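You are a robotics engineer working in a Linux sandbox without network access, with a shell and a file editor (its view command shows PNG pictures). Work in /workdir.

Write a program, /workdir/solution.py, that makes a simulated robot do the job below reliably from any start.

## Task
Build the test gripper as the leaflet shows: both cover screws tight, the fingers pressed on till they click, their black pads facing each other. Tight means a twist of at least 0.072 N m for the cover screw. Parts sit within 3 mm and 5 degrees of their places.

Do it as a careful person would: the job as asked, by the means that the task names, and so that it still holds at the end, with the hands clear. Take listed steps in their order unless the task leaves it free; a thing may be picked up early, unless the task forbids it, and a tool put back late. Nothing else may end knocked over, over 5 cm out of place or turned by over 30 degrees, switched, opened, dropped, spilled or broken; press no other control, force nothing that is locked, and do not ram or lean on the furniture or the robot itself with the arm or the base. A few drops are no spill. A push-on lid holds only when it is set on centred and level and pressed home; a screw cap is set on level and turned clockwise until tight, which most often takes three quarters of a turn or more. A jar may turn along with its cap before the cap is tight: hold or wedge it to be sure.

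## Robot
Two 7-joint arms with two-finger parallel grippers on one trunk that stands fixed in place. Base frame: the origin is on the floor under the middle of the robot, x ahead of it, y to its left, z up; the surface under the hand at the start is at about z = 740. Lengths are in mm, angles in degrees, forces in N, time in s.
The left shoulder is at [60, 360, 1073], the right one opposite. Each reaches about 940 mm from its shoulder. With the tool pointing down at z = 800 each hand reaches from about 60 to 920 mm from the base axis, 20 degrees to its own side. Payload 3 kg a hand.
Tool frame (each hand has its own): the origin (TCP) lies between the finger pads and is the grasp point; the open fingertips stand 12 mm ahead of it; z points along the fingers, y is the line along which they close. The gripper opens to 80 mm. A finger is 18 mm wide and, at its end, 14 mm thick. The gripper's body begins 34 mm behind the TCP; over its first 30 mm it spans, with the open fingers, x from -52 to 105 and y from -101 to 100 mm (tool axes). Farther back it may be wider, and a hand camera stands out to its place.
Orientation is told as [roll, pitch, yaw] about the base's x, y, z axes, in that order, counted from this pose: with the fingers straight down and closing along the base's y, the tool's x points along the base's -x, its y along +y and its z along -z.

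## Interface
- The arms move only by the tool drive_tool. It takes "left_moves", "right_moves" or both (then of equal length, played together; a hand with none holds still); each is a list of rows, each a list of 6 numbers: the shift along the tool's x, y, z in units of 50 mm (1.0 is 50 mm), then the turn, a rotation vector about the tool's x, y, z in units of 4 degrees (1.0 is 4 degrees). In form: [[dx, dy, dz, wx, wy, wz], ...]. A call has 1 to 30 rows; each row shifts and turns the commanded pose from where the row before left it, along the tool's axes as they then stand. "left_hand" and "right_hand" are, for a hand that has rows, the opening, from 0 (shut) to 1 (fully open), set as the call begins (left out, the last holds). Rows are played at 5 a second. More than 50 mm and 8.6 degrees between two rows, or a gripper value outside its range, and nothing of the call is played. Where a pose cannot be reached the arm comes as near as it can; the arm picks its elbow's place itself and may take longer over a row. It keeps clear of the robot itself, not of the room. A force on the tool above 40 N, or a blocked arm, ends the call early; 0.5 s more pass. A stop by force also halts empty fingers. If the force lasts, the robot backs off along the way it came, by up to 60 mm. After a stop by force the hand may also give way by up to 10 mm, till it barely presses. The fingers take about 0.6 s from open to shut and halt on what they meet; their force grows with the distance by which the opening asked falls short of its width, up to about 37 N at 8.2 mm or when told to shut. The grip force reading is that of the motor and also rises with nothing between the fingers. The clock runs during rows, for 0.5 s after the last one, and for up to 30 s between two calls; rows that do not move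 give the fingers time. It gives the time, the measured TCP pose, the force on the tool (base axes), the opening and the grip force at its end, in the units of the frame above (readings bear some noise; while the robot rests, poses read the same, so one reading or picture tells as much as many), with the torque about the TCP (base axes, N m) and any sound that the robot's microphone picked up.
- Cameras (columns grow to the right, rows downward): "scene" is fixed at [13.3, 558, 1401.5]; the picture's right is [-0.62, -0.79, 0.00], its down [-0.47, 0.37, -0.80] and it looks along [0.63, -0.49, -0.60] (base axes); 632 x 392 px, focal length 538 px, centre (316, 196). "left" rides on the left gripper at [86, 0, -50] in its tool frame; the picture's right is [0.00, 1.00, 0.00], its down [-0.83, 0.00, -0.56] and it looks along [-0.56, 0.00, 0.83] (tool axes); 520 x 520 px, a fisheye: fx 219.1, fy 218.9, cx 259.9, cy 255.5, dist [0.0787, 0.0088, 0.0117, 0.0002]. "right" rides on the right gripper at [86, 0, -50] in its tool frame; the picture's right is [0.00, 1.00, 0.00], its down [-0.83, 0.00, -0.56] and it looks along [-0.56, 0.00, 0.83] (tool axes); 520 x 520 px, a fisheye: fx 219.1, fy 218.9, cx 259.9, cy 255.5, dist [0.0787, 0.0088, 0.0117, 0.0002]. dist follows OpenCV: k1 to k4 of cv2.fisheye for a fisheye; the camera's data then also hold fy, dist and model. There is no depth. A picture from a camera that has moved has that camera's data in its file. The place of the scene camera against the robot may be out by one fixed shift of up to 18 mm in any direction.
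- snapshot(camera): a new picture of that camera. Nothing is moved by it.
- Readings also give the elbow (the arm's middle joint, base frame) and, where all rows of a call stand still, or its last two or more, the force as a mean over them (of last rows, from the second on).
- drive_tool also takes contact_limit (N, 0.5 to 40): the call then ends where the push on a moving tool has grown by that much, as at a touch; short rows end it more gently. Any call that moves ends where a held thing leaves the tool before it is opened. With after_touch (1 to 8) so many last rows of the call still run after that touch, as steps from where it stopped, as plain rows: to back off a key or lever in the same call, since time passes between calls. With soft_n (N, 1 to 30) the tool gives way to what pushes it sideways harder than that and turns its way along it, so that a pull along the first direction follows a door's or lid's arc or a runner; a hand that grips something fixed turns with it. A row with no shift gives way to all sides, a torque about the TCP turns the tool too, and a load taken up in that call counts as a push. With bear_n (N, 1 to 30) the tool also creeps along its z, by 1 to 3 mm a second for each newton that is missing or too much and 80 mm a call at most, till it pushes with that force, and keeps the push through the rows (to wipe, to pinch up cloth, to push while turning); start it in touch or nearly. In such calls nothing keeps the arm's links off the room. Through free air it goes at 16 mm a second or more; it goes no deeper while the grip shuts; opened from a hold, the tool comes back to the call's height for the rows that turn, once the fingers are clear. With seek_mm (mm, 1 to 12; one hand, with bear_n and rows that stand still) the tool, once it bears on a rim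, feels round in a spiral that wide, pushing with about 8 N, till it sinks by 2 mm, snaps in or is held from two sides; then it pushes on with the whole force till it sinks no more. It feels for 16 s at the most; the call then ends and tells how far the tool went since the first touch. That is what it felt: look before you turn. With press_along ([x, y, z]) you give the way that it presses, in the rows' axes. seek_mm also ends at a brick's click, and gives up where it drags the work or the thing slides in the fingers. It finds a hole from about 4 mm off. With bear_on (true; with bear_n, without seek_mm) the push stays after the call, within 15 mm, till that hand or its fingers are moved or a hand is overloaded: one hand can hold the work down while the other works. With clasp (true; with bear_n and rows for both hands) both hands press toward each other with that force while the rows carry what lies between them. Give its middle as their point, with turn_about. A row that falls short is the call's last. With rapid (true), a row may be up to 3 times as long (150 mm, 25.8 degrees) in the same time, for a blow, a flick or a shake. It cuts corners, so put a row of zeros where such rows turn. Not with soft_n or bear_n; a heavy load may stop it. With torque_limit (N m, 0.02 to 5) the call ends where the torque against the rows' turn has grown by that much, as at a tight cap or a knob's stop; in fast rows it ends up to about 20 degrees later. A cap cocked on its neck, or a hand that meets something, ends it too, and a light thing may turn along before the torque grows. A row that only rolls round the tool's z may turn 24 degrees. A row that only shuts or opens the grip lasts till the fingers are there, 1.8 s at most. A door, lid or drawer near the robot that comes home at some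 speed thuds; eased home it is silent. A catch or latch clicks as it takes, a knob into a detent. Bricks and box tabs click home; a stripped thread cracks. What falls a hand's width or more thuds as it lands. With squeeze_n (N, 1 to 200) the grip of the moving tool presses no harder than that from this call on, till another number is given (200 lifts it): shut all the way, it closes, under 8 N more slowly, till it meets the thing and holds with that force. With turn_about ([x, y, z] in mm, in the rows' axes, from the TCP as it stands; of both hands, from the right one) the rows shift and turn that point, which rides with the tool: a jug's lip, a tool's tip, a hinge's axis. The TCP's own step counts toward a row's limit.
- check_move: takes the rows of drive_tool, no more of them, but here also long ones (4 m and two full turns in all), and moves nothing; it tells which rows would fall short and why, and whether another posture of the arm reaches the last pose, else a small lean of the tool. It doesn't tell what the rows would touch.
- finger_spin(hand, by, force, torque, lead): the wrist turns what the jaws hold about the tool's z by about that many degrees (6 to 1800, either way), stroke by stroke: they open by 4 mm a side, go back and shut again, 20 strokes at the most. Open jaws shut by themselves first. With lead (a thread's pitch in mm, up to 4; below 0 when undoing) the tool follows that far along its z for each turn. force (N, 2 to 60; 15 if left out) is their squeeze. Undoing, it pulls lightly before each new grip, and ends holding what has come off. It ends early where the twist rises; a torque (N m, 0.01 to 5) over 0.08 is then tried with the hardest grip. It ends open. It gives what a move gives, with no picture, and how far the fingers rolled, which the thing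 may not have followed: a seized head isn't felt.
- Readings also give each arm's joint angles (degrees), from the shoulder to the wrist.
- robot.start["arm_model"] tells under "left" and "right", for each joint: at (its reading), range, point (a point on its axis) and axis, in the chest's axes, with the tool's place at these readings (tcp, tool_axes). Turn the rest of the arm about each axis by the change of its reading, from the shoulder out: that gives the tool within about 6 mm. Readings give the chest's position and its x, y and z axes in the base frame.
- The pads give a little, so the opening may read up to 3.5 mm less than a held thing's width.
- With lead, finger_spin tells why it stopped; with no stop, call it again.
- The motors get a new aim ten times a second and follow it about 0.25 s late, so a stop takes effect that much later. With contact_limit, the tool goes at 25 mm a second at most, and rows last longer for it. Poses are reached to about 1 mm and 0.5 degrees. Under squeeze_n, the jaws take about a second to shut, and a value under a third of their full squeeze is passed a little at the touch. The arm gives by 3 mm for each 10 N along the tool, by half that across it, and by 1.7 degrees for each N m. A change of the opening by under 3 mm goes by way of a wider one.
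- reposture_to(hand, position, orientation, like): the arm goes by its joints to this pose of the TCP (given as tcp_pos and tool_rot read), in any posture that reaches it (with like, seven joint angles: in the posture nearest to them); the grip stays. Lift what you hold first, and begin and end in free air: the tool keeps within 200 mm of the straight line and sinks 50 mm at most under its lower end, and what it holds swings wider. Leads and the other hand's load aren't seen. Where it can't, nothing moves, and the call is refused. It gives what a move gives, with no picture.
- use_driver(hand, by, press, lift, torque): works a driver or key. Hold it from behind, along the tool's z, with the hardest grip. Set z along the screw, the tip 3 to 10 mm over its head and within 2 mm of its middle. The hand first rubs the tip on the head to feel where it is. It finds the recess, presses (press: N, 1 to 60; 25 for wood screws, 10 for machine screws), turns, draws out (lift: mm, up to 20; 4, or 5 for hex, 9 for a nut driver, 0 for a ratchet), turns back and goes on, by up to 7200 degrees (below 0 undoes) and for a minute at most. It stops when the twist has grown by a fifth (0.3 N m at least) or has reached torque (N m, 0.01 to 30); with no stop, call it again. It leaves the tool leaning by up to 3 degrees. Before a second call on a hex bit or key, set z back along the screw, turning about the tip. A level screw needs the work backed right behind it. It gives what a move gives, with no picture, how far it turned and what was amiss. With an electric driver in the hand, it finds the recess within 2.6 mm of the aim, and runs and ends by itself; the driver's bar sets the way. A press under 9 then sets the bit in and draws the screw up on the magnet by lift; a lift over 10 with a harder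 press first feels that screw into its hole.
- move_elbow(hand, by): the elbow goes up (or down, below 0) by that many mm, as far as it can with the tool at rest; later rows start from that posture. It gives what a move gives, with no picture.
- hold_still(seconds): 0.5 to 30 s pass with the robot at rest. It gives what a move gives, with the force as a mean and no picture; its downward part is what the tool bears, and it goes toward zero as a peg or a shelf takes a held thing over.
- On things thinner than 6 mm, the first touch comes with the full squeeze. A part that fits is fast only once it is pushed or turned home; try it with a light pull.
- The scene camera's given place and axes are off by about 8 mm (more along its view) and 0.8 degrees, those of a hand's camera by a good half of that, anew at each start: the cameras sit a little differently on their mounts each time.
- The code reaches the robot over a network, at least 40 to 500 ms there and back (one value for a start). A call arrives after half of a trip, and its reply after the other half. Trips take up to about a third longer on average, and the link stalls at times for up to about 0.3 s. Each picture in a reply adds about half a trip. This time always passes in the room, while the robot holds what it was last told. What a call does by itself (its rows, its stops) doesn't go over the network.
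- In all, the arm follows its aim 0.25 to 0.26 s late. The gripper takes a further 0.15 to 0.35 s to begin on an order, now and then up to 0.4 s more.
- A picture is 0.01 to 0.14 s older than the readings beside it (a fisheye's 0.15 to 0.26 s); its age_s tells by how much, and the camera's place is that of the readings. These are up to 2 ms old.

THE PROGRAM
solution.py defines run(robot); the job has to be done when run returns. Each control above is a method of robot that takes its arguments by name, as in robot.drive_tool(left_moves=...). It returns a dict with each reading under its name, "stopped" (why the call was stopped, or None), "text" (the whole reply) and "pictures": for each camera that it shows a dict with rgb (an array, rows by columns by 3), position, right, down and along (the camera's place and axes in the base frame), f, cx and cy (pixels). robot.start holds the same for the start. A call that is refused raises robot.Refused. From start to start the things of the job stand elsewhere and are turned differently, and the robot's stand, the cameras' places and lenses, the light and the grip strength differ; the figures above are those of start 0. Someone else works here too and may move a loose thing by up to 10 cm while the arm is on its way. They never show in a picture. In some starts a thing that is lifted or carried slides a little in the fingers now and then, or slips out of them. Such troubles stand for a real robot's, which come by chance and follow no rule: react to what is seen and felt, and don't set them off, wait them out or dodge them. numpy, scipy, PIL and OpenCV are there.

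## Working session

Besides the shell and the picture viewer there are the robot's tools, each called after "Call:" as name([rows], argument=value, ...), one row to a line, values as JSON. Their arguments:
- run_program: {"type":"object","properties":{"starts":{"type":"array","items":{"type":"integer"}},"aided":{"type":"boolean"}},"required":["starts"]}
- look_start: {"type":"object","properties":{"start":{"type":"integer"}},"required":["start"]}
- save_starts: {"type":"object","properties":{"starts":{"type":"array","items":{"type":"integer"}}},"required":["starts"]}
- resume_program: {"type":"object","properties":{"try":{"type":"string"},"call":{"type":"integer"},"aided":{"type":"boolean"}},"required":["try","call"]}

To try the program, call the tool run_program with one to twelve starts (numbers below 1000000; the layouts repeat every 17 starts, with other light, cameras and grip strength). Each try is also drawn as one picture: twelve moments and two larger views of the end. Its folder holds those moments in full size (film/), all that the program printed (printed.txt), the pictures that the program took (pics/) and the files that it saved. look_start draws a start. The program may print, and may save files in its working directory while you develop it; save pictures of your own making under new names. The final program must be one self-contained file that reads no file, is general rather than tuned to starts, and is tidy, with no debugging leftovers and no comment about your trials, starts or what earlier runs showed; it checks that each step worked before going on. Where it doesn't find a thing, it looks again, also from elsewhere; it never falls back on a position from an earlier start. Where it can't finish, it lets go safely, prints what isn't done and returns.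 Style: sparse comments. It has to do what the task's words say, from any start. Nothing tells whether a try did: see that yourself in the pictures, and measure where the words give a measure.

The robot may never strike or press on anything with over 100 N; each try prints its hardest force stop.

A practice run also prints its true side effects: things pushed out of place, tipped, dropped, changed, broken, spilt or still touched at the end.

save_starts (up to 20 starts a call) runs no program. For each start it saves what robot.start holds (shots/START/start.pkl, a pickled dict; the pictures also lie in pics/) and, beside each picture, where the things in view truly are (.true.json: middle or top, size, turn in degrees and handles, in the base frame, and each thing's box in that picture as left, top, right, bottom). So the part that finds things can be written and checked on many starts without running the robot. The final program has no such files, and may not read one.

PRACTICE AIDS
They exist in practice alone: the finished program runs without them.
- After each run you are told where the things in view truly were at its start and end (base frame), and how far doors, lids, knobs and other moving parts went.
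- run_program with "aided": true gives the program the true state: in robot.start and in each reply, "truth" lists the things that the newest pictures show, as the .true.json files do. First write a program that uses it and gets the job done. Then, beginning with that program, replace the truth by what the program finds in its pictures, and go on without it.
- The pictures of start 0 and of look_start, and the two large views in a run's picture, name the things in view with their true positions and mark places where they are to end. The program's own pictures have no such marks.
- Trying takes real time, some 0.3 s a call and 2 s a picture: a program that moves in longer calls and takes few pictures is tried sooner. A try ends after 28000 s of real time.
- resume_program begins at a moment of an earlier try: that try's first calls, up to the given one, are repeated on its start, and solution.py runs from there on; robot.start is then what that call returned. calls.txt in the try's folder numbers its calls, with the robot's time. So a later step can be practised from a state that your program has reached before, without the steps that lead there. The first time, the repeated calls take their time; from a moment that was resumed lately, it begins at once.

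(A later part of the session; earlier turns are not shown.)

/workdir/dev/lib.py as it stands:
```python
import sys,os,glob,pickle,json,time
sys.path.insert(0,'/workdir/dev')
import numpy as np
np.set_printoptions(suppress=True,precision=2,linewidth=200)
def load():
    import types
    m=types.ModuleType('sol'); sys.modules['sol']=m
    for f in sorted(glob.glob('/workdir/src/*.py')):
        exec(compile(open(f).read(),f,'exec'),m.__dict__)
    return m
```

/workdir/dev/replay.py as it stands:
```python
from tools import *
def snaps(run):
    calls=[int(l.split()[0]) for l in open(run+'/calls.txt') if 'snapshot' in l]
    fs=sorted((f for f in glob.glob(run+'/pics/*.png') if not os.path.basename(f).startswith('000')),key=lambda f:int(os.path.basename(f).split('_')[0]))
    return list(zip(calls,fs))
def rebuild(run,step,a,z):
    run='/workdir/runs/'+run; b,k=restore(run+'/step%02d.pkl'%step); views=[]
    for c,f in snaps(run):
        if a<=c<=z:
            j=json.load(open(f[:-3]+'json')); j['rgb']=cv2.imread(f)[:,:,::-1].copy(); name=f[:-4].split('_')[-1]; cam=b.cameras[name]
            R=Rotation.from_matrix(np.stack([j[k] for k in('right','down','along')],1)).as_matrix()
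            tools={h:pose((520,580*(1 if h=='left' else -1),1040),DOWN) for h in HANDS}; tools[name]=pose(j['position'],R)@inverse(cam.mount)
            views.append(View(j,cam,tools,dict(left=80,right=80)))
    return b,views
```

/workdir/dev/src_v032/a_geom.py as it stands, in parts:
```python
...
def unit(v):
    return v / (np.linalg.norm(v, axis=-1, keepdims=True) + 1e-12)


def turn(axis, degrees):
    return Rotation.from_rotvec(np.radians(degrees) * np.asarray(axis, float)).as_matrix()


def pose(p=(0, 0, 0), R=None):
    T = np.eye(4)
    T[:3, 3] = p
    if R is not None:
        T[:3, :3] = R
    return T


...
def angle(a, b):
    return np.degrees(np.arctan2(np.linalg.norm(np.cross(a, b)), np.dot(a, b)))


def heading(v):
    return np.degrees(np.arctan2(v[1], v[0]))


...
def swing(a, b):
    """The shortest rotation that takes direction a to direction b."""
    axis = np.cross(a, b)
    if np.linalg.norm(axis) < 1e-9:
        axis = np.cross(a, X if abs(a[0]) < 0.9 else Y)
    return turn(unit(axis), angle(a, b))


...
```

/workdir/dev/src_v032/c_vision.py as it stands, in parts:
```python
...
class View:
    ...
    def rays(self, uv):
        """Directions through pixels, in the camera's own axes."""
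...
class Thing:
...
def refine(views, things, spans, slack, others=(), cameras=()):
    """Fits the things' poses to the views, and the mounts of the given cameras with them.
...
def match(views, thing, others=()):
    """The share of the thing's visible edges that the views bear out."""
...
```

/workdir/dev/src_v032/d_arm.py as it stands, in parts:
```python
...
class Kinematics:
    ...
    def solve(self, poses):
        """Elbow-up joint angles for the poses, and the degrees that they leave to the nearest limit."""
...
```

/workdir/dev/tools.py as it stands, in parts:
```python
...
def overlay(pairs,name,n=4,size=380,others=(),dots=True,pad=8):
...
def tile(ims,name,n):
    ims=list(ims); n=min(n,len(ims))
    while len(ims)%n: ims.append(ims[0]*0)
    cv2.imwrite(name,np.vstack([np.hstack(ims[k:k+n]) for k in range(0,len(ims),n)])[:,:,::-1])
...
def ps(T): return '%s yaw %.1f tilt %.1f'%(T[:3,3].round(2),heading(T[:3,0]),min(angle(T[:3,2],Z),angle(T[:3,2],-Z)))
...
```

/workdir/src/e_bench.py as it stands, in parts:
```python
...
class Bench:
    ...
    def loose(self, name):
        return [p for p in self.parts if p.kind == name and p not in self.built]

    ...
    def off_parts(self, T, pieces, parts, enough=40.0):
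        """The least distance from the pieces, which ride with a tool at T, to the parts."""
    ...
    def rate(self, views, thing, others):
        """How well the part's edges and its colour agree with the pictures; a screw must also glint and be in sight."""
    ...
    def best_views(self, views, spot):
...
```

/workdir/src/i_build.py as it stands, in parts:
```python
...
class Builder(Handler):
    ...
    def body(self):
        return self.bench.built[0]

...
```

```bash
cd /workdir; cat src/h_hands.py
```

```text
# ---------------------------------------------------------------- finding, picking up and setting down

FLAT, IN_HAND = (4, 4, 0.05, 0.05, 0.05, 4), (1, 0.1, 2.5, 1, 4, 1)

# The tilts from which a part that is let go comes to stand, and their prices.
TIPS = {'finger': [(9, 4)], 'pinion': [(32, 4)], 'rack': [(12, 4), (40, 9)]}

# Where on and round the work a part may come to lie, in the body's frame.
NOOKS = [(x, y, 0) for y in (0, -50, 50) for x in (0, -52, 52)] + [(-92, 0, 0), (92, 0, 0)]


class Handler(Crew):
    def __init__(self, robot):
        super().__init__(robot)
        self.astray, self.maybes, self.driver_home, self.stations = [], {}, None, {}

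    @property
    def scenery(self):
        return self.bench.scenery + [arm.held for arm in self.arms.values() if arm.held]

    def take_stock(self):
        views = self.survey(*SURVEYS[0])
        self.bench.tune(views)
        self.bench.discover(views)

    def find(self, name):
        """The loose part of the kind that lies nearest to the work, measured from close by."""
        bench = self.bench
        centre = bench.built[0].middle if bench.built else bench.board.middle
        surveys, searched = SURVEYS[1:] + SURVEYS[:1], not bench.built
        for _ in range(20):
            maybes = [p for p in self.maybes if p.kind == name]
            if self.astray:
                self.look_round(*self.astray.pop())
                searched = True
            elif bench.loose(name):
                part = min(bench.loose(name), key=lambda p: np.linalg.norm(p.middle - centre))
                if self.examine(part):
                    return part
            elif not searched and name in bench.lost:
                self.search_work(name)
                searched = True
            elif maybes and len(surveys) < len(SURVEYS):
                bench.parts.append(max(maybes, key=self.maybes.get))
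                del self.maybes[bench.parts[-1]]
            elif surveys:
                self.follow_up(name, self.survey(*surveys.pop(0)))
                bench.lost |= set() if bench.loose(name) else {name}
        bench.ruled_out, bench.missed = [], []
        raise Missing(f'the {name} cannot be found')

    def examine(self, part, wary=False):
        """Measures the part from close by, or strikes it off; if wary, it also sets a doubtful one aside."""
        bench, kind = self.bench, KINDS[part.kind]
        count, distance = (3, 120.0) if part.kind == 'screw' else (2, 160.0 + 0.4 * kind.shape.radius)
        views = self.watch(self.nearer(part.middle), part, count + (part.kind in bench.lost), distance)
        rating, seen = bench.locate(views, part.kind, carry(part.T, kind.mark), 10, part)
        rating -= 0.1 * bench.misses(part)
        if rating > kind.sure:
            part.T = seen.T
            rating -= 0.12 * bench.on_print(part) + 0.06 * (part.kind == 'screw')
            if rating > kind.sure or not wary:
                return True
            self.maybes[part] = rating
        bench.parts.remove(part)
        bench.ruled_out.append(part)
        bench.discover(views)
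        return False

    def follow_up(self, name, views, hints=()):
        """Adds the missing parts that the pictures show; one that has got away only after a close look."""
        bench = self.bench
        bench.discover(views, thorough=True)
        for lead in bench.leads(views, name, True, hints)[:4] if name in bench.lost and bench.missing(name) else ():
            if bench.missing(name) and bench.has_room(lead, bench.loose(name)):
                bench.parts.append(lead)
                self.examine(lead, wary=True)

    def look_round(self, name, spot):
        """Looks for a part that has got away, and at what it may have hit."""
        bench = self.bench
        spot = bench.above(spot)
        bench.ruled_out, self.maybes = [], {}
        bench.lost.add(name)
        views = self.watch(self.nearer(spot), Thing(name, PINION, pose(spot)), 3, 210.0)
        bench.parts = [p for p in bench.parts if p in bench.built or np.linalg.norm(p.middle - spot) > 110
                       or match(views, p, bench.scenery) > 0.7 * KINDS[p.kind].sure]
        if bench.built and bench.off_parts(pose(spot), [Thing(name, PINION, pose())], bench.built) < 35:
            self.track(views, FAINT)
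        self.follow_up(name, views, [spot])
        if bench.built and bench.missing(name):
            self.search_work(name)

    def view_work(self, count):
        body = self.bench.built[0]
        return self.watch(self.nearer(body.middle), Thing('work', COVER, shifted(body.T, 10 * Z)), count, 190.0)

    def search_work(self, name):
        views = self.view_work(6)
        self.track(views, FAINT)
        self.follow_up(name, views, [self.bench.above(spot) for spot in carry(self.bench.built[0].T, NOOKS)])

    def track(self, views, least=0.45):
        """Follows the work as it shifts on the board."""
        built = self.bench.built
        anchor = next((p for p in built if p.kind == 'cover'), built[0])
        seen = Thing(anchor.kind, anchor.shape, anchor.T)
        trials = [(anchor.T @ pose(R=turn(Z, yaw)), grid(15, 15, 1.5).reshape(-1, 3)) for yaw in range(-12, 13, 2)]
        if follow(views, seen, FLAT, [p for p in self.scenery if p is not anchor], trials) < least:
            raise Mislaid('the work is not where it was')
        self.bench.move_work(seen.T @ inverse(anchor.T) @ built[0].T)

    def find_work(self):
        bench, built, parts = self.bench, self.bench.built, self.bench.parts
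        body = built[0]
        views = self.watch(self.nearer(body.middle), body, 3, 270.0)
        bench.built, bench.parts = [], [p for p in parts if p not in built]
        rating, seen = bench.locate(views, 'body', body.middle, 120)
        bench.built, bench.parts = built, parts
        if rating > FAINT:
            bench.move_work(min(twins('body', seen.T), key=lambda T: apart(T, body.T)[1]))

    def pick(self, part, plan):
        arm, grip = self.take_turn(plan.arm.name), plan.grip
        self.travel(arm, part.T @ grip.T @ pose((0, 0, -32)), plan.opening)
        views, seen = self.look(arm.name), Thing(part.kind, part.shape, part.T)
        others = [p for p in self.scenery if p is not part]
        refine(views, [seen], SPANS, (3, 3, 0.05, 0.2, 0.2, 3), others)
        shift = apart(seen.T @ grip.T, part.T @ grip.T)[0]
        if shift > 3 or match(views, seen, others) < 0.5 * KINDS[part.kind].sure:
            raise Trouble(f'the {part.kind} is not where it was')
        T = part.T @ grip.T
        self.reach(arm, part, T, 3)
        arm.move(T, step=1.5)
        arm.settle(T, within=0.4, tries=2)
        if part.kind == 'screwdriver' and self.driver_home is None:
            self.driver_home = part.T
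        self.grasp(arm, part.kind, part.T, grip)
        self.bench.parts.remove(part)
        arm.shift(20 * Z, step=5.0)
        return arm

    def reach(self, arm, part, T, short=0.0):
        """Takes the open hand the last stretch to T, or so far short of it."""
        if not arm.move(T @ pose((0, 0, -short)), step=4.5, contact_limit=8):
            self.bench.balked.append(T)
            raise Trouble(f'something is in the way of taking the {part.kind}')
        arm.settle(T @ pose((0, 0, -short)))

    def grasp(self, arm, name, T, grip):
        """Shuts the hand, which stands at the grip, on the part at T."""
        off = (inverse(arm.pose) @ T @ grip.T)[:3, 3]
        arm.wait(3, gap=0)
        if not max(grip.width - (10 if name == 'screwdriver' else 4), EMPTY) < arm.gap < grip.width + 2.5:
            self.bench.balked.append(T @ grip.T)
            self.bench.missed += [Thing(name, KINDS[name].shape, T)] * (arm.gap < EMPTY)
            raise Trouble(f'the fingers stop at {arm.gap:.0f} mm, which does not suit the {name}')
        arm.held = Thing(name, KINDS[name].shape, pose(off * (1, 0, 1)) @ inverse(grip.T), arm.name)
        arm.taken_from = T

    def check_driver(self, arm, views):
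        """Sees how the screwdriver sits in the fingers now."""
        arm.check_grip()
        others, down = [p for p in self.scenery if p is not arm.held], -arm.pose[2, :3]
        fits = []
        for slide, pitch in itertools.product((0, 6, 13), (0, -4, 4, -9, 9)):
            seen = Thing('screwdriver', DRIVER, pose(slide * down, turn(Y, pitch)) @ arm.held.T, arm.name)
            refine(views, [seen], SPANS[1:], IN_HAND, others)
            fits.append((match(views, seen, others) - 0.03 * bool(slide or pitch), seen.T))
        arm.held.T = max(fits, key=lambda fit: fit[0])[1]

    def station(self, arm, name, grip):
        """Where the arm can hold a part upright by a grip from the side, for the other hand to take it from above."""
        key = (arm.name, name, grip.T.tobytes(), tuple(self.bench.built[0].middle // 20))
        if key not in self.stations:
            self.stations[key] = self.best_station(arm, name, grip)
        return self.stations[key]

    def best_station(self, arm, name, grip):
        bench, side = self.bench, np.sign(arm.model.shoulder[1])
        spots = carry(bench.board.T, grid(200, 120, 40).reshape(-1, 3) + (235 - grip.T[2, 3]) * Z)
        poses = [pose(spot, turn(Z, 90 * side - heading(-grip.T[:3, 2]))) for spot in spots]
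        over_work = np.maximum(150 - np.linalg.norm((spots - bench.built[0].middle)[:, :2], axis=1), 0)
        prices = bench.brink(spots) + (over_work / 50) ** 2 + np.maximum(-side * spots[:, 1], 0) / 100
        hands = [(arm, grip.T), (self.other(arm), TOP_GRIPS[name][0].T)]
        for (hand, T), back in itertools.product(hands, (0, -75)):
            prices += hand.strain([station @ T @ pose((0, 0, back)) for station in poses])
        clear = (poses[k] for k in np.argsort(prices)
                 if all(bench.off_leaflet(poses[k] @ T, hand_parts(None, 80)) > 30 for _, T in hands))
        return next(clear, poses[np.argmin(prices)])

    def turn_up(self, part, bench=None):
        """A plan for picking up a part that lies flat, so that it can be handed over; None if there is none."""
        plans = [choose(bench or self.bench, [arm], part, [(0.0, self.station(arm, part.kind, grip))], 95, [grip])
                 for arm in self.arms.values() for grip in SIDE_GRIPS.get(part.kind, ())
                 if (arm.name == 'right' or part.kind != 'screwdriver') and leaning((part.T @ grip.T)[2, 2]) < 55]
        return min(filter(None, plans), key=lambda plan: plan.price, default=None)

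    def hand_over(self, giver, station, grips):
        name, taker = giver.held.kind, self.other(giver)
        giving = [Thing(p.kind, p.shape, giver.bringing(station) @ p.T) for p in hand_parts(None, giver.gap)]
        grip = min(grips, key=lambda g: taker.strain([station @ g.T])[0]
                   - self.bench.off_parts(station @ g.T, hand_parts(None, g.width + 18), giving, 10))
        self.park(taker)
        self.travel(giver, giver.bringing(station))
        giver.check_grip()
        self.travel(taker, station @ grip.T @ pose((0, 0, -75)), 80)
        for _ in range(2 * (name == 'screwdriver')):
            giver.settle(giver.bringing(station))
            self.check_driver(giver, self.look(*HANDS))
        T = giver.load
        if name == 'screwdriver':
            T = pose(T[:3, 3], swing(Z, T[:3, 2]) @ station[:3, :3])
        if not taker.move(T @ grip.T, step=8.0, degrees=2.0, gap=grip.width + 18, contact_limit=8):
            self.withdraw(taker, grip.width + 18, 75.0)
            raise Trouble(f'the hands met on the way to the {name}')
        taker.settle(T @ grip.T)
        self.grasp(taker, name, T, grip)
        giver.held, taker.taken_from = None, None
        self.withdraw(giver, giver.gap + 24, 75.0)
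        self.park(giver)
        return taker

    def pass_driver(self, giver):
        """The right hand holds the screwdriver from the side, the left one from behind."""
        station = self.station(self.arms['right'], 'screwdriver', SIDE_GRIPS['screwdriver'][0])
        return self.hand_over(giver, station, (TOP_GRIPS if giver.name == 'right' else SIDE_GRIPS)['screwdriver'])

    def let_go(self, arm, T):
        arm.check_grip()
        part = Thing(arm.held.kind, arm.held.shape, T)
        self.bench.parts.append(part)
        arm.held = None
        self.withdraw(arm, min(arm.gap + 10, 80))
        return part

    def withdraw(self, arm, gap, distance=35.0):
        arm.wait(2, gap=gap)
        arm.move(arm.aim @ pose((0, 0, -distance)), step=10.0)

    def set_down(self, arm, goal):
        self.travel(arm, arm.bringing(shifted(goal, 25 * Z)))
        if arm.move(arm.bringing(shifted(goal, 5 * Z)), step=5.0, contact_limit=9):
            arm.move(arm.bringing(shifted(goal, -0.7 * Z)), step=1.5, contact_limit=6)
        return self.let_go(arm, goal)

    def bring(self, part, goals):
        """Carries the part to one of the goals; gives None if it cannot be taken."""
        if plan := choose(self.bench, self.arms.values(), part, goals, 85):
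            return self.set_down(self.pick(part, plan), plan.goal)
        return None

    def slide(self, part, goal):
        """Draws a part of the work, or the whole of it by its body, to the goal."""
        plan = choose(self.bench, self.arms.values(), part, [(0.0, part.T)], 50 if part.kind == 'body' else 15)
        if plan is None:
            raise Trouble(f'there is no way to take hold of the {part.kind}')
        arm, T = self.take_turn(plan.arm.name), part.T @ plan.grip.T
        self.travel(arm, T @ pose((0, 0, -35)), plan.opening)
        self.reach(arm, part, T)
        arm.wait(3, gap=0)
        if part.kind == 'body':
            arm.shift(5 * Z, step=2.5)
            arm.move(shifted(goal @ plan.grip.T, 5 * Z), step=5.0, contact_limit=12)
            arm.shift((T[2, 3] - arm.aim[2, 3]) * Z, step=2.5)
            self.bench.move_work(arm.pose @ inverse(plan.grip.T))
        else:
            arm.move(goal @ plan.grip.T, step=1.0, contact_limit=6)
            arm.settle(goal @ plan.grip.T, tries=2)
            part.T = goal
        self.withdraw(arm, plan.opening)

    def free_spots(self, part, attitudes):
        shape, spots = part.shape, functools.partial(clearings, self.bench, self.arms.values(), part)
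        turned = [(extra, turn(Z, yaw) @ R) for extra, R in attitudes for yaw in range(45, 360, 45)]
        round_spots = spots(ring(shape.radius + 10, 0, n=8), 5) if shape.radius < 60 else []
        return [(price + extra, standing(shape, spot, R)) for extra, R in turned
                for price, spot in round_spots or spots((shape.corners - shape.middle) @ R.T)]

    def rearrange(self, part):
        """Sets the part on a free spot: so that it comes to stand, or else so that it can be turned up."""
        attitudes = [(price, turn(axis, s * tip)) for tip, price in TIPS.get(part.kind, ()) for axis in (X, Y) for s in (-1, 1)]
        attitudes += [(0.0, np.eye(3))] * bool(attitudes)
        if part.kind == 'pinion':
            attitudes += [(price, R @ turn(Y, 180)) for price, R in attitudes]
        if part.kind == 'rack' and part.T[2, 2] < -0.7:
            attitudes += [(16.0, swing(unit(np.array(rest)), -Z)) for rest in KINDS['rack'].rests[1:-1]]
        bench = self.bench.without([part])
        as_it_lies = [(price + (10 if self.turn_up(Thing(part.kind, part.shape, T), bench) else 35), T)
                      for price, T in self.free_spots(part, [(0.0, part.T[:3, :3])])]
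        if not self.bring(part, self.free_spots(part, attitudes) + as_it_lies):
            self.make_room(part)

    def make_room(self, part):
        """Moves away what hems the part in."""
        bench, arms = self.bench, self.arms.values()
        room, plans = {}, {}
        for group in [bench.built] + [[p] for p in bench.parts if p is not part and p not in bench.built]:
            gap = bench.off_parts(pose(), [part], group, 200)
            if group and gap < 40 + 2 * (group[0].middle[2] - bench.level):
                plans[group[0]] = choose(bench.without(group), arms, part, [(0.0, part.T)], 55)
                room[group[0]] = gap + 200 * (plans[group[0]] is None)
        for other in sorted(room, key=room.get):
            if other in bench.built:
                if (goal := way_off(bench, arms, part, plans[other])) is not None:
                    return self.slide(other, goal)
            elif self.examine(other) and self.bring(other, self.free_spots(other, [(0.0, other.T[:3, :3])])):
                return None
        bench.balked.clear()
        raise Trouble(f'there is no way to take hold of the {part.kind}')

    def put_back(self, arm):
        if arm.held.kind == 'screwdriver' and arm.name == 'left':
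            arm = self.pass_driver(arm)
        goal = self.driver_home if arm.held.kind == 'screwdriver' else arm.taken_from
        if goal is None:
            goal = destination(self.bench, arm, self.free_spots(arm.held, [(0.0, np.eye(3))]))
        if goal is None:
            raise Trouble(f'there is no room to set the {arm.held.kind} down')
        self.set_down(arm, goal)
        return arm

    def recover(self):
        """Empties the hands and parks them."""
        for arm in sorted(self.arms.values(), key=lambda a: bool(a.held)):
            arm.aim = arm.pose
            if not arm.held:
                self.withdraw(arm, min(arm.gap + 10, 80), 20.0)
            elif arm.gap < EMPTY:
                self.astray.append((arm.held.kind, carry(arm.load, arm.held.shape.middle)))
                arm.held = None
            else:
                self.park(self.put_back(arm))
            self.park(arm)
```

```bash
cd /workdir; cat src/i_build.py
```

```text
# ---------------------------------------------------------------- the job

# The heights above its place at which a part is lined up on the way in, and how far short of it it counts as in.
STAGES = {'pinion': (15,), 'rack': (15,), 'cover': (26, 8), 'screw': (12,), 'finger': (19,)}
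NEARLY_IN = {'pinion': 6, 'rack': 8, 'cover': 2.5, 'screw': 2.1, 'finger': 11}

# The driver's tip, over the body's top: where it is offered to a screw, and where it is in a screw that is home.
OFFERED, SUNK = 19.5, 8.2
TIGHT, PATIENCE = 0.2, 5400.0


class Builder(Handler):
    def __init__(self, robot):
        super().__init__(robot)
        self.tight, self.doubtful = [], []

    @property
    def body(self):
        return self.bench.built[0]

    def fitted(self, name):
        return [p for p in self.bench.built if p.kind == name]

    def insist(self, step, *arguments):
        tries = 10
        while True:
            try:
                return step(*arguments)
            except FAULTS as trouble:
                tries -= 5 if isinstance(trouble, Missing) else 1
                if tries <= 0 or self.state['clock'] > PATIENCE:
                    raise
                print(f'{trouble}; trying again')
                self.clear_up(isinstance(trouble, Mislaid))

    def clear_up(self, mislaid=False):
        for _ in range(3):
            try:
                self.recover()
                if mislaid:
                    self.find_work()
                return
            except FAULTS as trouble:
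                print(trouble)

    def workplaces(self, body):
        return [(price + abs(yaw) / 45, T) for yaw in (0, 30, -30, 60, -60, 90)
                for price, spot in clearings(self.bench, self.arms.values(), body, BODY.corners @ turn(Z, yaw).T)
                for T in twins('body', standing(BODY, spot, turn(Z, yaw)))]

    def set_up(self):
        """Stands the body where both hands have room, and sets both cameras by it."""
        bench, body = self.bench, self.find('body')
        if not (moved := self.bring(body, self.workplaces(body))):
            self.make_room(body)
            raise Trouble('the body was hemmed in')
        body = moved
        views = []
        for name in sorted(HANDS, key=lambda n: apart(self.arms[n].aim, body.T)[0]):
            views += self.watch(self.take_turn(name), body, 4, 160.0)
        refine(views, [body], SPANS, LOOSE, bench.scenery)
        if match(views, body, bench.scenery) < 0.45 or angle(body.T[:3, 2], Z) > 2:
            raise Trouble('the body does not stand as it should')
        bench.tune(views)
        bench.board.T[2, 3] = body.T[2, 3] - BODY_HEIGHT
        bench.built.append(body)
        bench.move_work(body.T)

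    def open_places(self, name):
        """The places for the kind that are still empty; a finger's follows its rack."""
        back = inverse(self.body.T)
        places = PLACES[name]
        if name == 'finger':
            places = [back @ rack.T @ pose((0, 0, POCKET + 7)) for rack in self.fitted('rack')]
        return [T for T in places if all(apart(back @ p.T, T)[0] > 15 for p in self.fitted(name))]

    def misfit(self, part, place):
        """How far the part is from the place, in the place's axes, and by what angle."""
        off = min((inverse(self.body.T @ place) @ T for T in twins(part.kind, part.T)), key=lambda T: apart(T, pose())[1])
        return off[:3, 3], angle(off[:3, 2], Z) if KINDS[part.kind].spins > 2 else apart(off, pose())[1]

    def seated(self, part):
        for place in self.open_places(part.kind):
            off, arc = self.misfit(part, place)
            if part.kind == 'screw':
                off[2] = max(off[2] - 0.5, 0)
            limits = (12 if part.kind in SLIDING else 1.5, 1.5, 1.5)
            if (np.abs(off) < limits).all() and arc < (7 if part.kind == 'screw' else 4):
                return True
        return False

    def mount(self, name):
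        for _ in range(6):
            part = self.find(name)
            if self.seated(part):
                return self.accept(part)
            if name == 'finger':
                self.centre()
            goals = [(0.0, T) for place in self.open_places(name) for T in twins(name, self.body.T @ place)]
            if plan := choose(self.bench, self.arms.values(), part, goals, 32):
                arm, goal = self.pick(part, plan), plan.goal
                break
            if plan := self.turn_up(part):
                arm = self.hand_over(self.pick(part, plan), plan.goal, TOP_GRIPS[name])
                if (goal := destination(self.bench, arm, goals)) is not None:
                    break
                self.put_back(arm)
            else:
                self.rearrange(part)
        else:
            raise Trouble(f'the {name} cannot be brought to its place')
        place = inverse(self.body.T) @ goal
        self.insert(arm, place)
        self.bench.move_work(shifted(self.body.T, (arm.load - self.body.T @ place)[:3, 3]))
        self.confirm(arm, self.let_go(arm, self.body.T @ place), place)

    def insert(self, arm, place):
        name, stages = arm.held.kind, STAGES[arm.held.kind]

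        def tool(height):
            return arm.bringing(self.body.T @ shifted(place, height * Z))

        def short():
            arm.check_grip()
            return (inverse(self.body.T) @ arm.load)[2, 3] - place[2, 3]

        self.travel(arm, tool(stages[0] + (24 if name == 'finger' else 14)))
        for _ in range(3):
            self.track(self.look(arm.name))
            snaps = self.snaps
            for height in stages:
                if not arm.move(tool(height), step=3.0, degrees=2.0, contact_limit=6):
                    break
                arm.settle(tool(height))
            else:
                arm.move(tool(-1.0), step=1.5, contact_limit=6)
            if short() > 2.1 and self.snaps == snaps:
                arm.feel(3, 8)
            if name == 'screw' and 2.1 < short() < 5:
                arm.feel(2, 8)
            if name == 'finger' and short() < NEARLY_IN[name]:
                self.press_home(arm, snaps)
            if self.snaps > snaps if name == 'finger' else short() < NEARLY_IN[name]:
                return
            arm.shift(max(stages[0] + 6 - short(), 10) * Z, step=3.0)
        raise Trouble(f'the {name} does not go in')

    def press_home(self, arm, snaps):
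        for force in (8, 14, 22):
            if self.snaps == snaps:
                arm.shift(-(2 + force / 3) * Z, step=0.8, contact_limit=force)

    def confirm(self, arm, part, place):
        views = self.watch(arm, part, 2, 150.0 + 0.4 * part.shape.radius)
        self.track(views, FAINT)
        part.T = self.body.T @ place
        rating = follow(views, part, (3, 3, 3, 4, 4, 4), self.scenery, self.bench.in_place(part.kind, part.middle))
        if rating < 0.42 or not self.seated(part):
            self.bench.parts.remove(part)
            self.astray.append((part.kind, part.middle))
            raise Trouble(f'the {part.kind} does not sit in its place')
        self.accept(part)

    def accept(self, part):
        place = min(PLACES[part.kind], key=lambda T: apart(self.body.T @ T, part.T)[0] + apart(self.body.T @ T, part.T)[1] / 99)
        slide = self.misfit(part, place)[0] * (part.kind in SLIDING, 0, 0)
        part.T = self.body.T @ place @ pose(slide)
        self.bench.built.append(part)

    def centre(self):
        """Slides the racks, by their posts or by the fingers on them, to their places."""
        fingers = self.fitted('finger')
        parts = fingers + [rack for rack in self.fitted('rack') if all(apart(rack.T, p.T)[1] > 90 for p in fingers)]
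        places = {p: min(PLACES[p.kind], key=lambda T: apart(self.body.T @ T, p.T)[1]) for p in parts}
        for _ in range(4):
            views = self.view_work(3)
            self.track(views)
            for part, place in places.items():
                trials = [(self.body.T @ place, np.arange(-18, 19, 1.5)[:, None] * part.T[:3, 0])]
                follow(views, part, (4, 4, 0.3, 0.3, 0.3, 0.3), self.scenery, trials)
                part.T = self.body.T @ place @ pose(self.misfit(part, place)[0] * X)
            astray = [part for part, place in places.items() if apart(part.T, self.body.T @ place)[0] > 1.3]
            if not astray:
                return
            for part in astray:
                self.slide(part, self.body.T @ places[part])
        raise Trouble('a rack does not stay in its place')

    def tighten(self):
        while self.doubtful:
            self.bench.built.remove(self.doubtful.pop())
        while self.open_places('screw'):
            self.mount('screw')
        if slack := [screw for screw in self.fitted('screw') if screw not in self.tight]:
            arm = self.take_driver()
            for screw in slack:
                self.drive(screw)
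                self.tight.append(screw)
            self.put_back(arm)

    def take_driver(self):
        for _ in range(4):
            driver = self.find('screwdriver')
            if plan := self.turn_up(driver):
                return self.pass_driver(self.pick(driver, plan))
            if self.driver_is_home(driver) or not self.bring(driver, [(0.0, self.driver_home)]):
                self.make_room(driver)
        raise Trouble('there is no way to take hold of the screwdriver')

    def size_up(self, screw):
        """Holds the driver over the screw, and sees how it sits in the fingers and where the work stands."""
        left, right = self.arms['left'], self.arms['right']
        posts = [self.watching('right', self.body.T[:3, 3] + 50 * Z, distance, yaw, elevation)
                 for distance in (380, 420) for yaw in (85, 70, 100) for elevation in (25, 35)]
        self.travel(right, next(self.free(right, posts), posts[0]), 80)
        self.travel(left, self.offering(screw, 20))
        views = self.look(*HANDS)
        self.check_driver(left, views)
        self.track(views)

    def offering(self, screw, above=0.0):
        tip = (*screw.T[:2, 3], self.body.T[2, 3] + OFFERED + above)
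        return pose(tip - DOWN @ self.arms['left'].held.T[:3, 3], DOWN)

    def drive(self, screw):
        """Turns the screw till it has twice refused to go on, with its head down on the cover."""
        left, misses, refusals = self.arms['left'], 0, 0
        self.size_up(screw)
        for _ in range(14):
            crept = left.held.T[:3, 3] - TOP_GRIPS['screwdriver'][0].T[:3, 3]
            if misses % 3 == 2 or abs(crept[2]) > 7 or np.linalg.norm(crept) > 22:
                self.pass_driver(self.pass_driver(left))
                self.size_up(screw)
                misses += misses % 3 == 2
            left.move(self.offering(screw), step=4.0, contact_limit=6)
            left.settle(self.offering(screw))
            reply = self.call('use_driver', hand='left', by=3000, press=8, lift=4, torque=TIGHT)
            left.aim = stop = left.pose
            left.shift(20 * Z, step=5.0)
            self.size_up(screw)
            if 'twist has grown' in reply['text'] and (stop @ left.held.T)[2, 3] < self.body.T[2, 3] + SUNK + 2:
                if refusals and reply['turned'] < 45:
                    return
                refusals += 1
            elif reply['turned'] < 90:
                misses += 1
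            if misses > 4:
                break
        self.doubtful.append(screw)
        raise Trouble('a screw does not get tight')

    def driver_is_home(self, driver):
        home = driver.T if self.driver_home is None else self.driver_home
        return apart(driver.T, home)[0] < 25 and angle(driver.T[:3, 2], home[:3, 2]) < 12

    def put_driver_back(self):
        for _ in range(4):
            driver = self.find('screwdriver')
            if self.driver_is_home(driver):
                return
            if not self.bring(driver, [(0.0, self.driver_home)]):
                self.make_room(driver)
        raise Trouble('the screwdriver does not stay in its place')

    def steps(self):
        return [('look the kit over', self.take_stock), ('stand the body ready', self.set_up),
                ('put the pinion in', self.mount, 'pinion'),
                ('put the first rack in', self.mount, 'rack'), ('line it up', self.centre),
                ('put the second rack in', self.mount, 'rack'), ('line it up', self.centre),
                ('put the cover on', self.mount, 'cover'),
                ('put the first screw in', self.mount, 'screw'), ('put the second screw in', self.mount, 'screw'),
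                ('tighten the screws', self.tighten),
                ('press the first finger on', self.mount, 'finger'), ('press the second finger on', self.mount, 'finger'),
                ('put the screwdriver back', self.put_driver_back), ('line the fingers up', self.centre)]


def run(robot):
    builder = Builder(robot)
    steps = builder.steps()
    try:
        while steps:
            builder.insist(*steps[0][1:])
            steps.pop(0)
        print('The gripper is built.')
    except FAULTS as trouble:
        print(f'Gave up: {trouble}. Not done: {", ".join(step[0] for step in steps)}.')
    builder.clear_up()
```

```bash
cd /workdir/dev; export OMP_NUM_THREADS=1 OPENBLAS_NUM_THREADS=1; (timeout 500 python t_find.py 0 1 2 3 4 5 6 7 8 > /tmp/f1.txt 2>&1 &) ; timeout 500 python t_find.py 9 10 11 12 13 14 15 16 > /tmp/f2.txt 2>&1; sleep 20; cat /tmp/f1.txt /tmp/f2.txt
```

```text
== 0 board [-0.3 -0.3 -0.4] n 10 t 1.8 22.0
== 1 board [-0.  -0.3 -0.5] n 10 t 1.9 17.9
     screwdriver [ 477. -298.  760.] err [-2.1  0.9 -5. ] dyaw -1 tilt 85 true 0
     screw [ 724. -233.  743.] err [ 2.1 -4.3  0.4] dyaw 0 tilt 81 true 80
== 2 board [ 0.  -0.1 -0.6] n 10 t 1.8 17.3
     screwdriver [ 476. -326.  760.] err [-1.8  0.3 -5. ] dyaw -1 tilt 85 true 0
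== 3 board [-0.2 -0.1 -0.5] n 10 t 1.7 11.3
     screwdriver [ 455. -274.  760.] err [-1.9  0.1 -4.8] dyaw -1 tilt 85 true 0
== 4 board [-0.5 -0.2 -0.5] n 10 t 1.5 9.9
     screwdriver [ 636. -283.  760.] err [-1.5  1.  -4.7] dyaw -1 tilt 85 true 0
== 5 board [-0.1 -0.4 -0.3] n 10 t 1.5 15.6
== 6 board [-0.4 -0.7 -0.6] n 10 t 1.8 9.8
== 7 board [-0.3 -0.1 -0.4] n 10 t 1.7 11.5
== 8 board [-0.3  0.1 -0.5] n 10 t 1.9 11.3
== 9 board [-0.1 -0.7 -0.2] n 10 t 1.7 14.6
== 10 board [-0.3  0.1 -0.5] n 10 t 1.9 13.9
== 11 board [-0.5 -0.1 -0.4] n 10 t 1.9 17.7
     screw [ 754. -112.  758.] err [-2.7 -0.4 -0.7] dyaw 0 tilt 180 true 0
== 12 board [-0.1 -0.3 -0.4] n 10 t 1.7 20.2
== 13 board [-0.  -0.7 -0.5] n 10 t 1.6 12.5
     screwdriver [ 416. -194.  760.] err [-1.7  0.7 -4.9] dyaw -1 tilt 85 true 0
== 14 board [ 0.3 -0.2 -0.5] n 10 t 1.8 11.1
== 15 board [-0.2 -0.4 -0.4] n 10 t 1.5 15.5
     screwdriver [ 612. -211.  760.] err [-1.8  0.1 -4.7] dyaw -2 tilt 85 true 0
== 16 board [-0.4 -0.3 -0.5] n 10 t 1.8 10.8
```

```bash
cd /workdir/dev; export OMP_NUM_THREADS=1 OPENBLAS_NUM_THREADS=1; (timeout 560 python t_plan.py 0 1 2 3 4 5 6 7 8 9 10 11 12 13 14 15 16 > /tmp/p1.txt 2>&1 &) ; cat tools.py; ls ../runs/035_start75 | head -30; ./L 035_start75 225 300 200
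```

```text
from lib import *
sol=load(); globals().update({k:v for k,v in sol.__dict__.items() if not k.startswith("__")})
def overlay(pairs,name,n=4,size=380,others=(),dots=True,pad=8):
    ims=[]
    for v,t in pairs:
        sh,uv,nn=outline(v,t,others); c=v.project(carry(t.place(v),t.shape.middle)); h=(np.abs(uv-c).max() if len(uv) else 60)+pad; s=size/2/h
        m=cv2.warpAffine(v.rgb,np.array([[s,0,size/2-s*c[0]],[0,s,size/2-s*c[1]]]),(size,size),flags=cv2.INTER_CUBIC)
        m=(255*(m/255.)**0.7).astype(np.uint8)
        if dots:
            for p in (uv-c)*s+size/2: cv2.circle(m,(int(p[0]*16),int(p[1]*16)),12,(0,255,255),-1,cv2.LINE_AA,4)
        ims.append(m[::-1,::-1])
    tile(ims,name,n)
def tile(ims,name,n):
    ims=list(ims); n=min(n,len(ims))
    while len(ims)%n: ims.append(ims[0]*0)
    cv2.imwrite(name,np.vstack([np.hstack(ims[k:k+n]) for k in range(0,len(ims),n)])[:,:,::-1])
def ortho(v,T,w,h,res,grid=10):
    u=(np.arange(int(w/res))-(w/res-1)/2)*res; y=(np.arange(int(h/res))-(h/res-1)/2)*res
    P=T[:3,3]+u[None,:,None]*T[:3,0]-y[:,None,None]*T[:3,1]
    uv=v.project(P).astype(np.float32); m=cv2.remap(v.rgb,uv,None,cv2.INTER_CUBIC); m=(255*(m/255.)**0.7).astype(np.uint8)
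    H,W=m.shape[:2]
    if grid:
        for k in range(-40,41):
            for j in range(-40,41): cv2.circle(m,(int(W/2+k*grid/res),int(H/2+j*grid/res)),1,(255,0,0) if k*j else (0,0,255),-1)
    return m
def ps(T): return '%s yaw %.1f tilt %.1f'%(T[:3,3].round(2),heading(T[:3,0]),min(angle(T[:3,2],Z),angle(T[:3,2],-Z)))
def pack(v): return dict(pic=dict(rgb=v.rgb,f=v.focal[0],fy=v.focal[1],cx=v.centre[0],cy=v.centre[1],dist=v.fisheye,model='fisheye' if v.fisheye is not None else None),cam=(v.camera.name,v.camera.mount,v.camera.error.copy()),tools=v.tools,gaps=v.gaps)
def unpack(ds,cams=None):
    cams={} if cams is None else cams; out=[]
    for d in ds:
        n,m,e=d['cam']; c=cams.setdefault(n,Camera(n,m)); c.error=e; out.append(View(d['pic'],c,d['tools'],d['gaps']))
    return out
def odd(state): return [l for l in state['text'].split('\n') if not any(l.startswith(p) for p in ('left_','right_','chest','clock','truth','left joints','right joints'))]
def from_truth(t):
    c=np.array(t['centre']);R=turn(Z,t['yaw'])
    k,S,o={'gripper body':('body',BODY,[0,0,20.3]),'pinion':('pinion',PINION,[0,0,-5.5]),'red cover':('cover',COVER,[0,0,-3]),'jaw rack':('rack',RACK,[-19.5,0,-17]),'gripper finger':('finger',FINGER,[-1.25,0,-33]),'cover screw':('screw',SCREW,[0,0,-9])}.get(t['name'],(None,)*3)
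    return k and Thing(k,S,pose(c+R@o,R))
class Counted:
    def __init__(s,robot,n=0): s.r=robot; s.n=n; s.start=robot.start; s.Refused=robot.Refused
    def __getattr__(s,k):
        f=getattr(s.r,k)
        def g(**a):
            s.n+=1; return f(**a)
        return g
class _P(pickle.Pickler):
    def persistent_id(s,o):
        if isinstance(o,Counted): return 'robot'
        if isinstance(o,Shape):
            for k,v in sol.__dict__.items():
                if v is o: return k
    def reducer_override(s,o):
        if isinstance(o,View): o.slopes=None; o.maps={}
        return NotImplemented
def keep(name,obj,n=None):
    with open(name+'.pkl','wb') as f: _P(f).dump(obj)
    if n is not None: print('CHECKPOINT',name,'call',n)
def restore(path,robot=None):
    class U(pickle.Unpickler):
        def persistent_load(s,k): return robot if k=='robot' else getattr(sol,k)
    return U(open(path,'rb')).load()
Bench.lost=frozenset()
def edge_report(pairs,span=2.5,least=20,others=lambda v:()):
    S=pairs[0][1].shape; acc={}
    for v,tt in pairs:
        sh=outline(v,tt,others(v))[0]; o=constraints(v,tt,others(v),span)
        if o is None: continue
        P,m,w=o; T=inverse(v.pose)@tt.place(v); C=carry(T,P); r=(C*m).sum(1); mo=m@T[:3,:3]
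        for i,k in enumerate(sh):
            tg=S.tangents[k]; tg=tg*np.sign(tg[np.abs(tg).argmax()]); foot=S.points[k]-tg*(S.points[k]@tg)
            acc.setdefault((tuple(tg.round(2)+0.),tuple(foot.round(1)+0.)),[]).append(np.r_[mo[i],r[i],w[i]])
    for key in sorted(acc):
        a=np.array(acc[key])
        if len(a)<least: continue
        w=a[:,4].copy();d=np.zeros(3)
        for _ in range(8):
            ww=w/(1+((a[:,:3]@d+a[:,3])/.3)**2); d=-np.linalg.solve(a[:,:3].T@(a[:,:3]*ww[:,None])+np.eye(3)*.5,a[:,:3].T@(a[:,3]*ww))
        print('  dir',np.array(key[0]),'at',np.array(key[1]),'d',d,'n',len(a),'w %.2f'%(ww.mean()))
def start_views(i):
    st=pickle.load(open(f'/workdir/shots/{i}/start.pkl','rb'))
    class Rb: start=st
    rig=Rig(Rb); return rig,{c:rig.view(c,p) for c,p in st['pictures'].items()}
def start_truth(i):
    th={}
    for f in glob.glob(f'/workdir/shots/{i}/pics/*.true.json'):
        for t in json.load(open(f))['things']: th[(t['name'],tuple(t['centre']))]=t
    return list(th.values())
def data(i): return restore(glob.glob(f'/workdir/runs/02[23]_start{i}/data.pkl')[0])
KIND={'gripper body':'body','pinion':'pinion','red cover':'cover','jaw rack':'rack','gripper finger':'finger','cover screw':'screw','kit screwdriver':'driver','gripper kit board':'board','leaflet':'leaflet'}
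Camera.grey=np.full(3,130.)
def tuned(i):
    d=data(i); b,errs,greys=restore(f'/tmp/bench{i}.pkl')
    for v,e,g in zip(d['start'],errs,greys): v.camera.error=e; v.camera.grey=g
    return d,b
_data=data
def data(i):
    d=_data(i)
    for v in d['start']+d['survey']+[v for c in d['close'] for v in c[2]]:
        v.hands=[p for n in HANDS for p in hand_parts(n,v.gaps[n],BROW if n==v.camera.name else PALM)]
    return d
class _St:
    def __get__(s,o,t=None): return o.__dict__.setdefault('stations',{})
Handler.stations=_St()
class _Lazy:
    def __init__(s,n,f): s.n,s.f=n,f
    def __get__(s,o,t=None): return o.__dict__.setdefault(s.n,s.f())
Bench.missed=_Lazy('missed',list); Handler.maybes=_Lazy('maybes',dict)
Bench.balked=_Lazy('balked',list)
calls.txt
d
elbows.pkl
film
film.png
log.txt
o
pics
printed.txt
solution.py
step00.pkl
step01.pkl
step02.pkl
step03.pkl
step04.pkl
step05.pkl
step06.pkl
step07.pkl
step08.pkl
 231 373 locate screwdriver 0.42 [ 418.36 -351.41 758.03] yaw -90.7 tilt 87.2 err [-0.5 0.5 -1.9] true yaw -90 tilt 0
 245 390 hand over from right
 248 395 ! drive_ ['heard: thud'] [ 495.5 -206.9 975.5] F [0.9 0.9 0.6]
 249 397 INJECTED DROP screwdriver right [ 496. -220. 941.] 9/18 gap 0.1
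 249 397 PRINT injected; trying again
 253 404 look_round
 262 418 discover 3 [] n 9
 262 418 leads screwdriver []
 262 418 search work
 281 467 discover 6 [] n 9
 281 467 leads screwdriver []
 281 467 survey ((290, 170, 55), (-170, 210), 0, (80, 70), 165)
```

```bash
cd /workdir/dev; export OMP_NUM_THREADS=1 OPENBLAS_NUM_THREADS=1; cat > /tmp/c.py <<'E'
from replay import *
B,v1=rebuild('035_start75',8,253,262); B,v2=rebuild('035_start75',8,263,281); b=B.bench
ims=[(255*(v.rgb/255.)**0.7).astype(np.uint8)[::-1,::-1] for v in v1+v2]
tile(ims,'/tmp/s.png',3)
print(ps(B.body.T))
E
PYTHONPATH=.:$PYTHONPATH python /tmp/c.py; tail -30 ../runs/035_start75/log.txt | cut -c1-200; ls ../runs/035_start75/film
```

```text
[494.61 -61.23 796.22] yaw 0.2 tilt 0.0
 363  587     discover 12 [] n 9
 363  587     leads screwdriver []
 363  587     survey ((460, 330, 200, 65), (-170, 0, 200), -60, (70, 60), 160)
 439  678     discover 20 [] n 9
 439  678     leads screwdriver []
 439  678     survey ((270, 90), (-70, 130), 0, (64, 56), 200)
 464  716     discover 8 [] n 9
 464  716     leads screwdriver []
 464  716   TROUBLE in find the screwdriver cannot be found
 464  716 PRINT the screwdriver cannot be found; trying again
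 464  716   recover
 470  731     search work
 488  761       track 0.71 moved [ 0.  -0.1] 0.0 [494.84 -60.37 796.22] yaw 0.0 tilt 0.0
 488  761       discover 6 [] n 9
 488  761       leads screwdriver []
 488  761     survey ((290, 170, 55), (-170, 210), 0, (80, 70), 165)
 532  838     discover 12 [] n 9
 532  838     leads screwdriver []
 532  838     survey ((290, 170, 55), (-90, 130), 70, (58, 66), 150)
 570  882     discover 12 [] n 9
 570  882     leads screwdriver []
 570  882     survey ((460, 330, 200, 65), (-170, 0, 200), -60, (70, 60), 160)
 645  968     discover 20 [] n 9
 645  968     leads screwdriver []
 645  968     survey ((270, 90), (-70, 130), 0, (64, 56), 200)
 670 1006     discover 8 [] n 9
 670 1006     leads screwdriver []
 670 1006   TROUBLE in find the screwdriver cannot be found
 670 1006   recover
 675 1020 end cpu 409 wall 1869
00_0s.png
01_51s.png
02_77s.png
03_125s.png
04_157s.png
05_227s.png
06_286s.png
07_399s.png
08_527s.png
09_726s.png
10_881s.png
11_1020s.png
```

View /tmp/s.png

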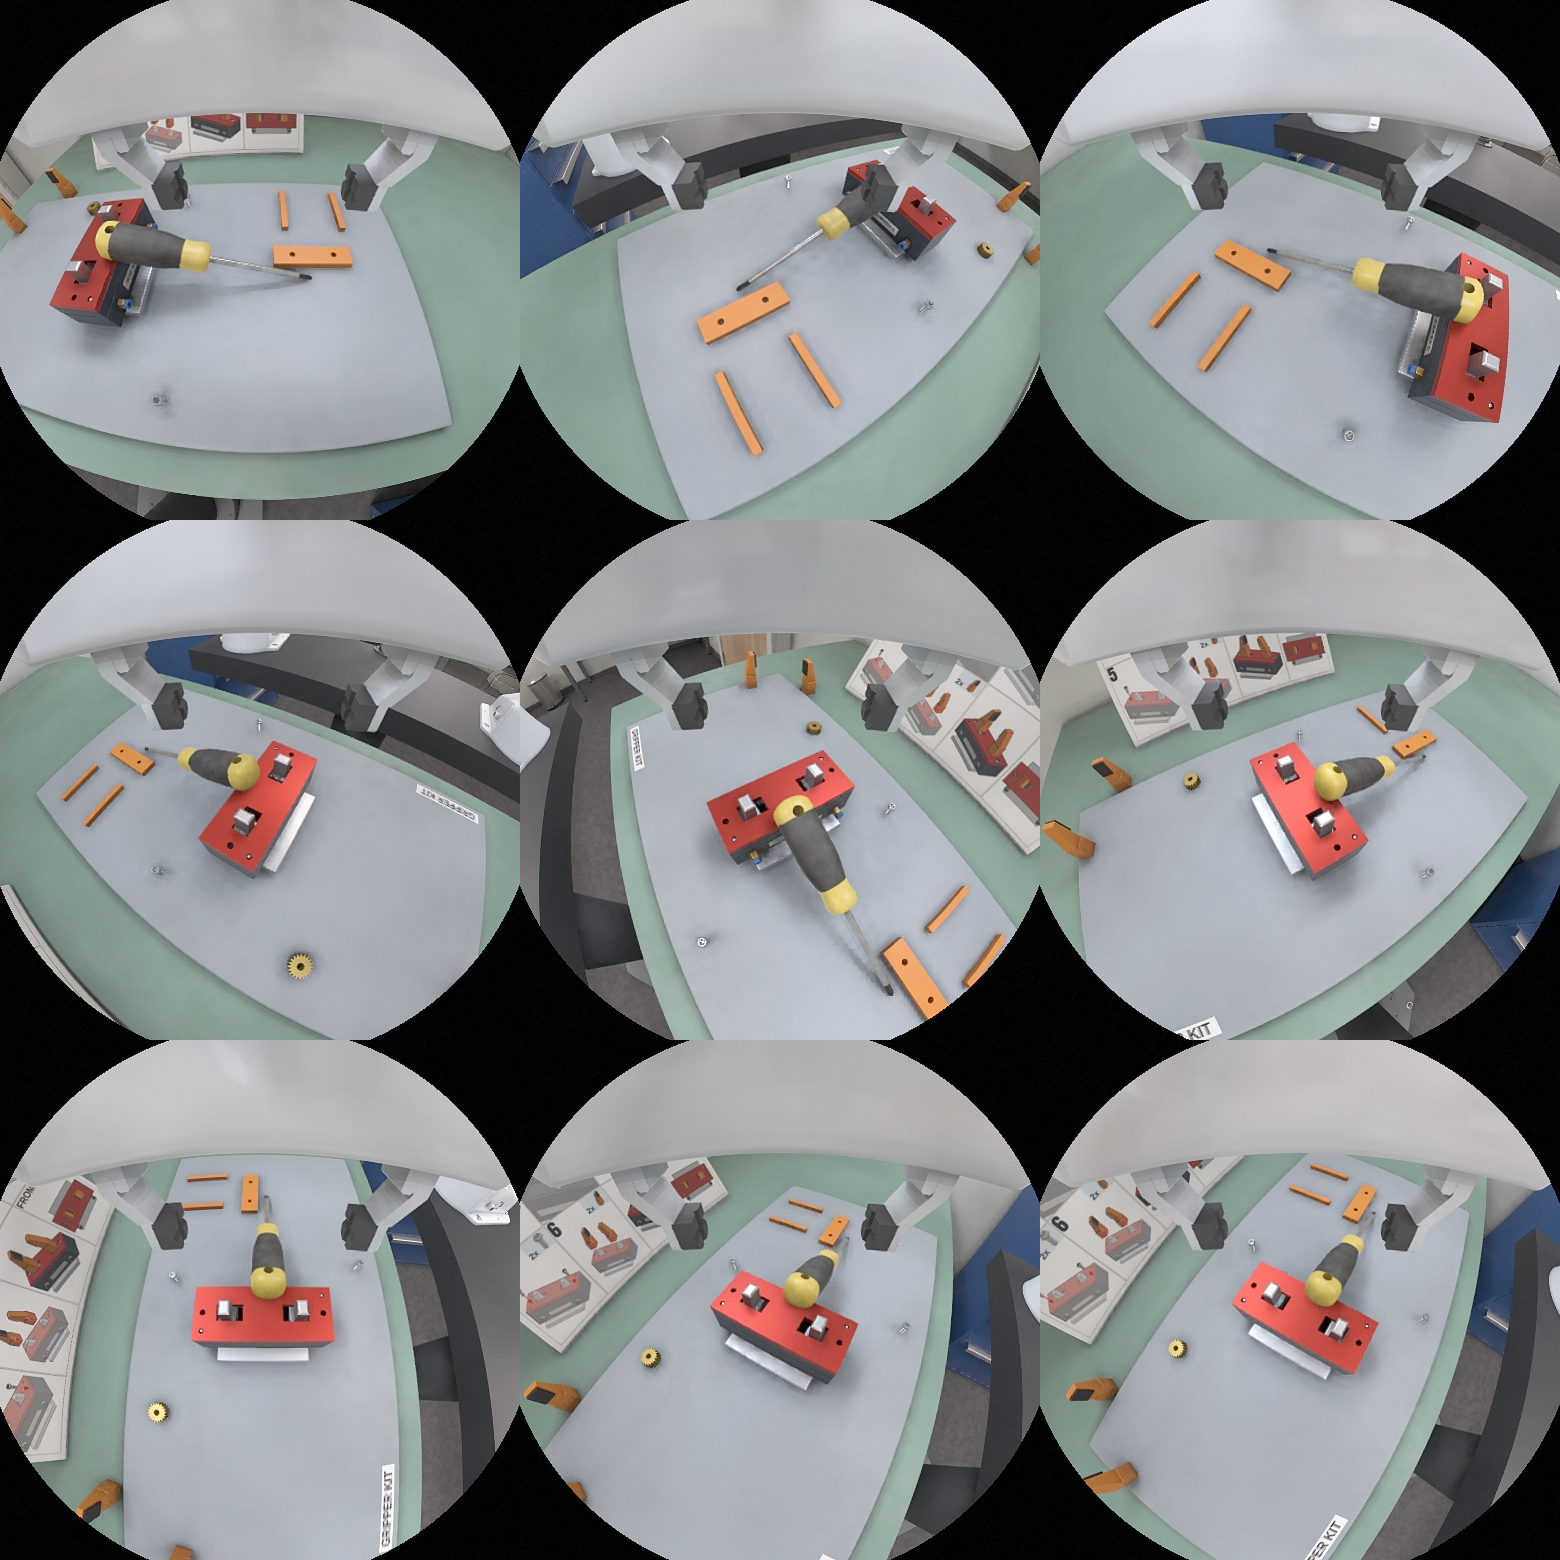

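```bash
cd /workdir/dev; export OMP_NUM_THREADS=1 OPENBLAS_NUM_THREADS=1; cat > /tmp/c.py <<'E'
from replay import *
B,v1=rebuild('035_start75',8,253,262); B,v2=rebuild('035_start75',8,263,281); b=B.bench
V=v1+v2
def tri(obs):
    A=np.zeros((3,3)); g=np.zeros(3)
    for k,(x,y) in obs.items():
        v=V[k]; uv=np.array([519-(x-520*(k%3)),519-(y-520*(k//3))],float); d=v.pose[:3,:3]@v.rays(uv); M=np.eye(3)-np.outer(d,d); A+=M; g+=M@v.pose[:3,3]
    return np.linalg.solve(A,g)
tip=tri({0:(311,277),1:(737,290),2:(1267,251),4:(891,994)}); col=tri({0:(197,257),1:(832,222),2:(1367,274),4:(840,896)})
print(tip,col,np.linalg.norm(col-tip),angle(col-tip,Z))
name='screwdriver'; b.lost={name}; b.parts.remove(b.loose(name)[0])
T=pose(tip,swing(Z,unit(col-tip))); t=Thing(name,DRIVER,T); t.T=t.T@pose(R=turn(Z,heading(t.T[2])))
for vs in (v1,b.best_views(v2,col)):
    t=Thing(name,DRIVER,T); t.T=t.T@pose(R=turn(Z,heading(t.T[2])))
    refine(vs,[t],SPANS,LOOSE,b.scenery); print(ps(t.T),b.rate(vs,t,b.scenery),match(vs,t,b.scenery),b.off_parts(pose(),[t],b.parts))
overlay([(v,t) for v in V[:6]],'/tmp/s.png',3,500,b.scenery)
E
PYTHONPATH=.:$PYTHONPATH python /tmp/c.py; cat /tmp/p1.txt
```

```text
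[ 489.87 -268.6   750.75] [ 489.68 -160.89  789.71] 114.53818159682591 70.11618713584399
[ 489.48 -267.33  751.12] yaw -92.9 tilt 71.1 0.45924446075849495 0.6334855392463868 -6.703000098636527
[ 489.52 -268.2   751.55] yaw -84.7 tilt 71.3 0.5995905398573533 0.7369246701910676 -6.3481646680611785
== 0 body [523.66 -23.28 795.64] yaw 0.0 tilt 0.0 room 32
Traceback (most recent call last):
  File "/workdir/dev/t_plan.py", line 34, in <module>
    plan=choose(b,arms,part,goals,STEEPEST.get(name,32)); show(name,part,plan,t0)
                                  ^^^^^^^^
NameError: name 'STEEPEST' is not defined
```

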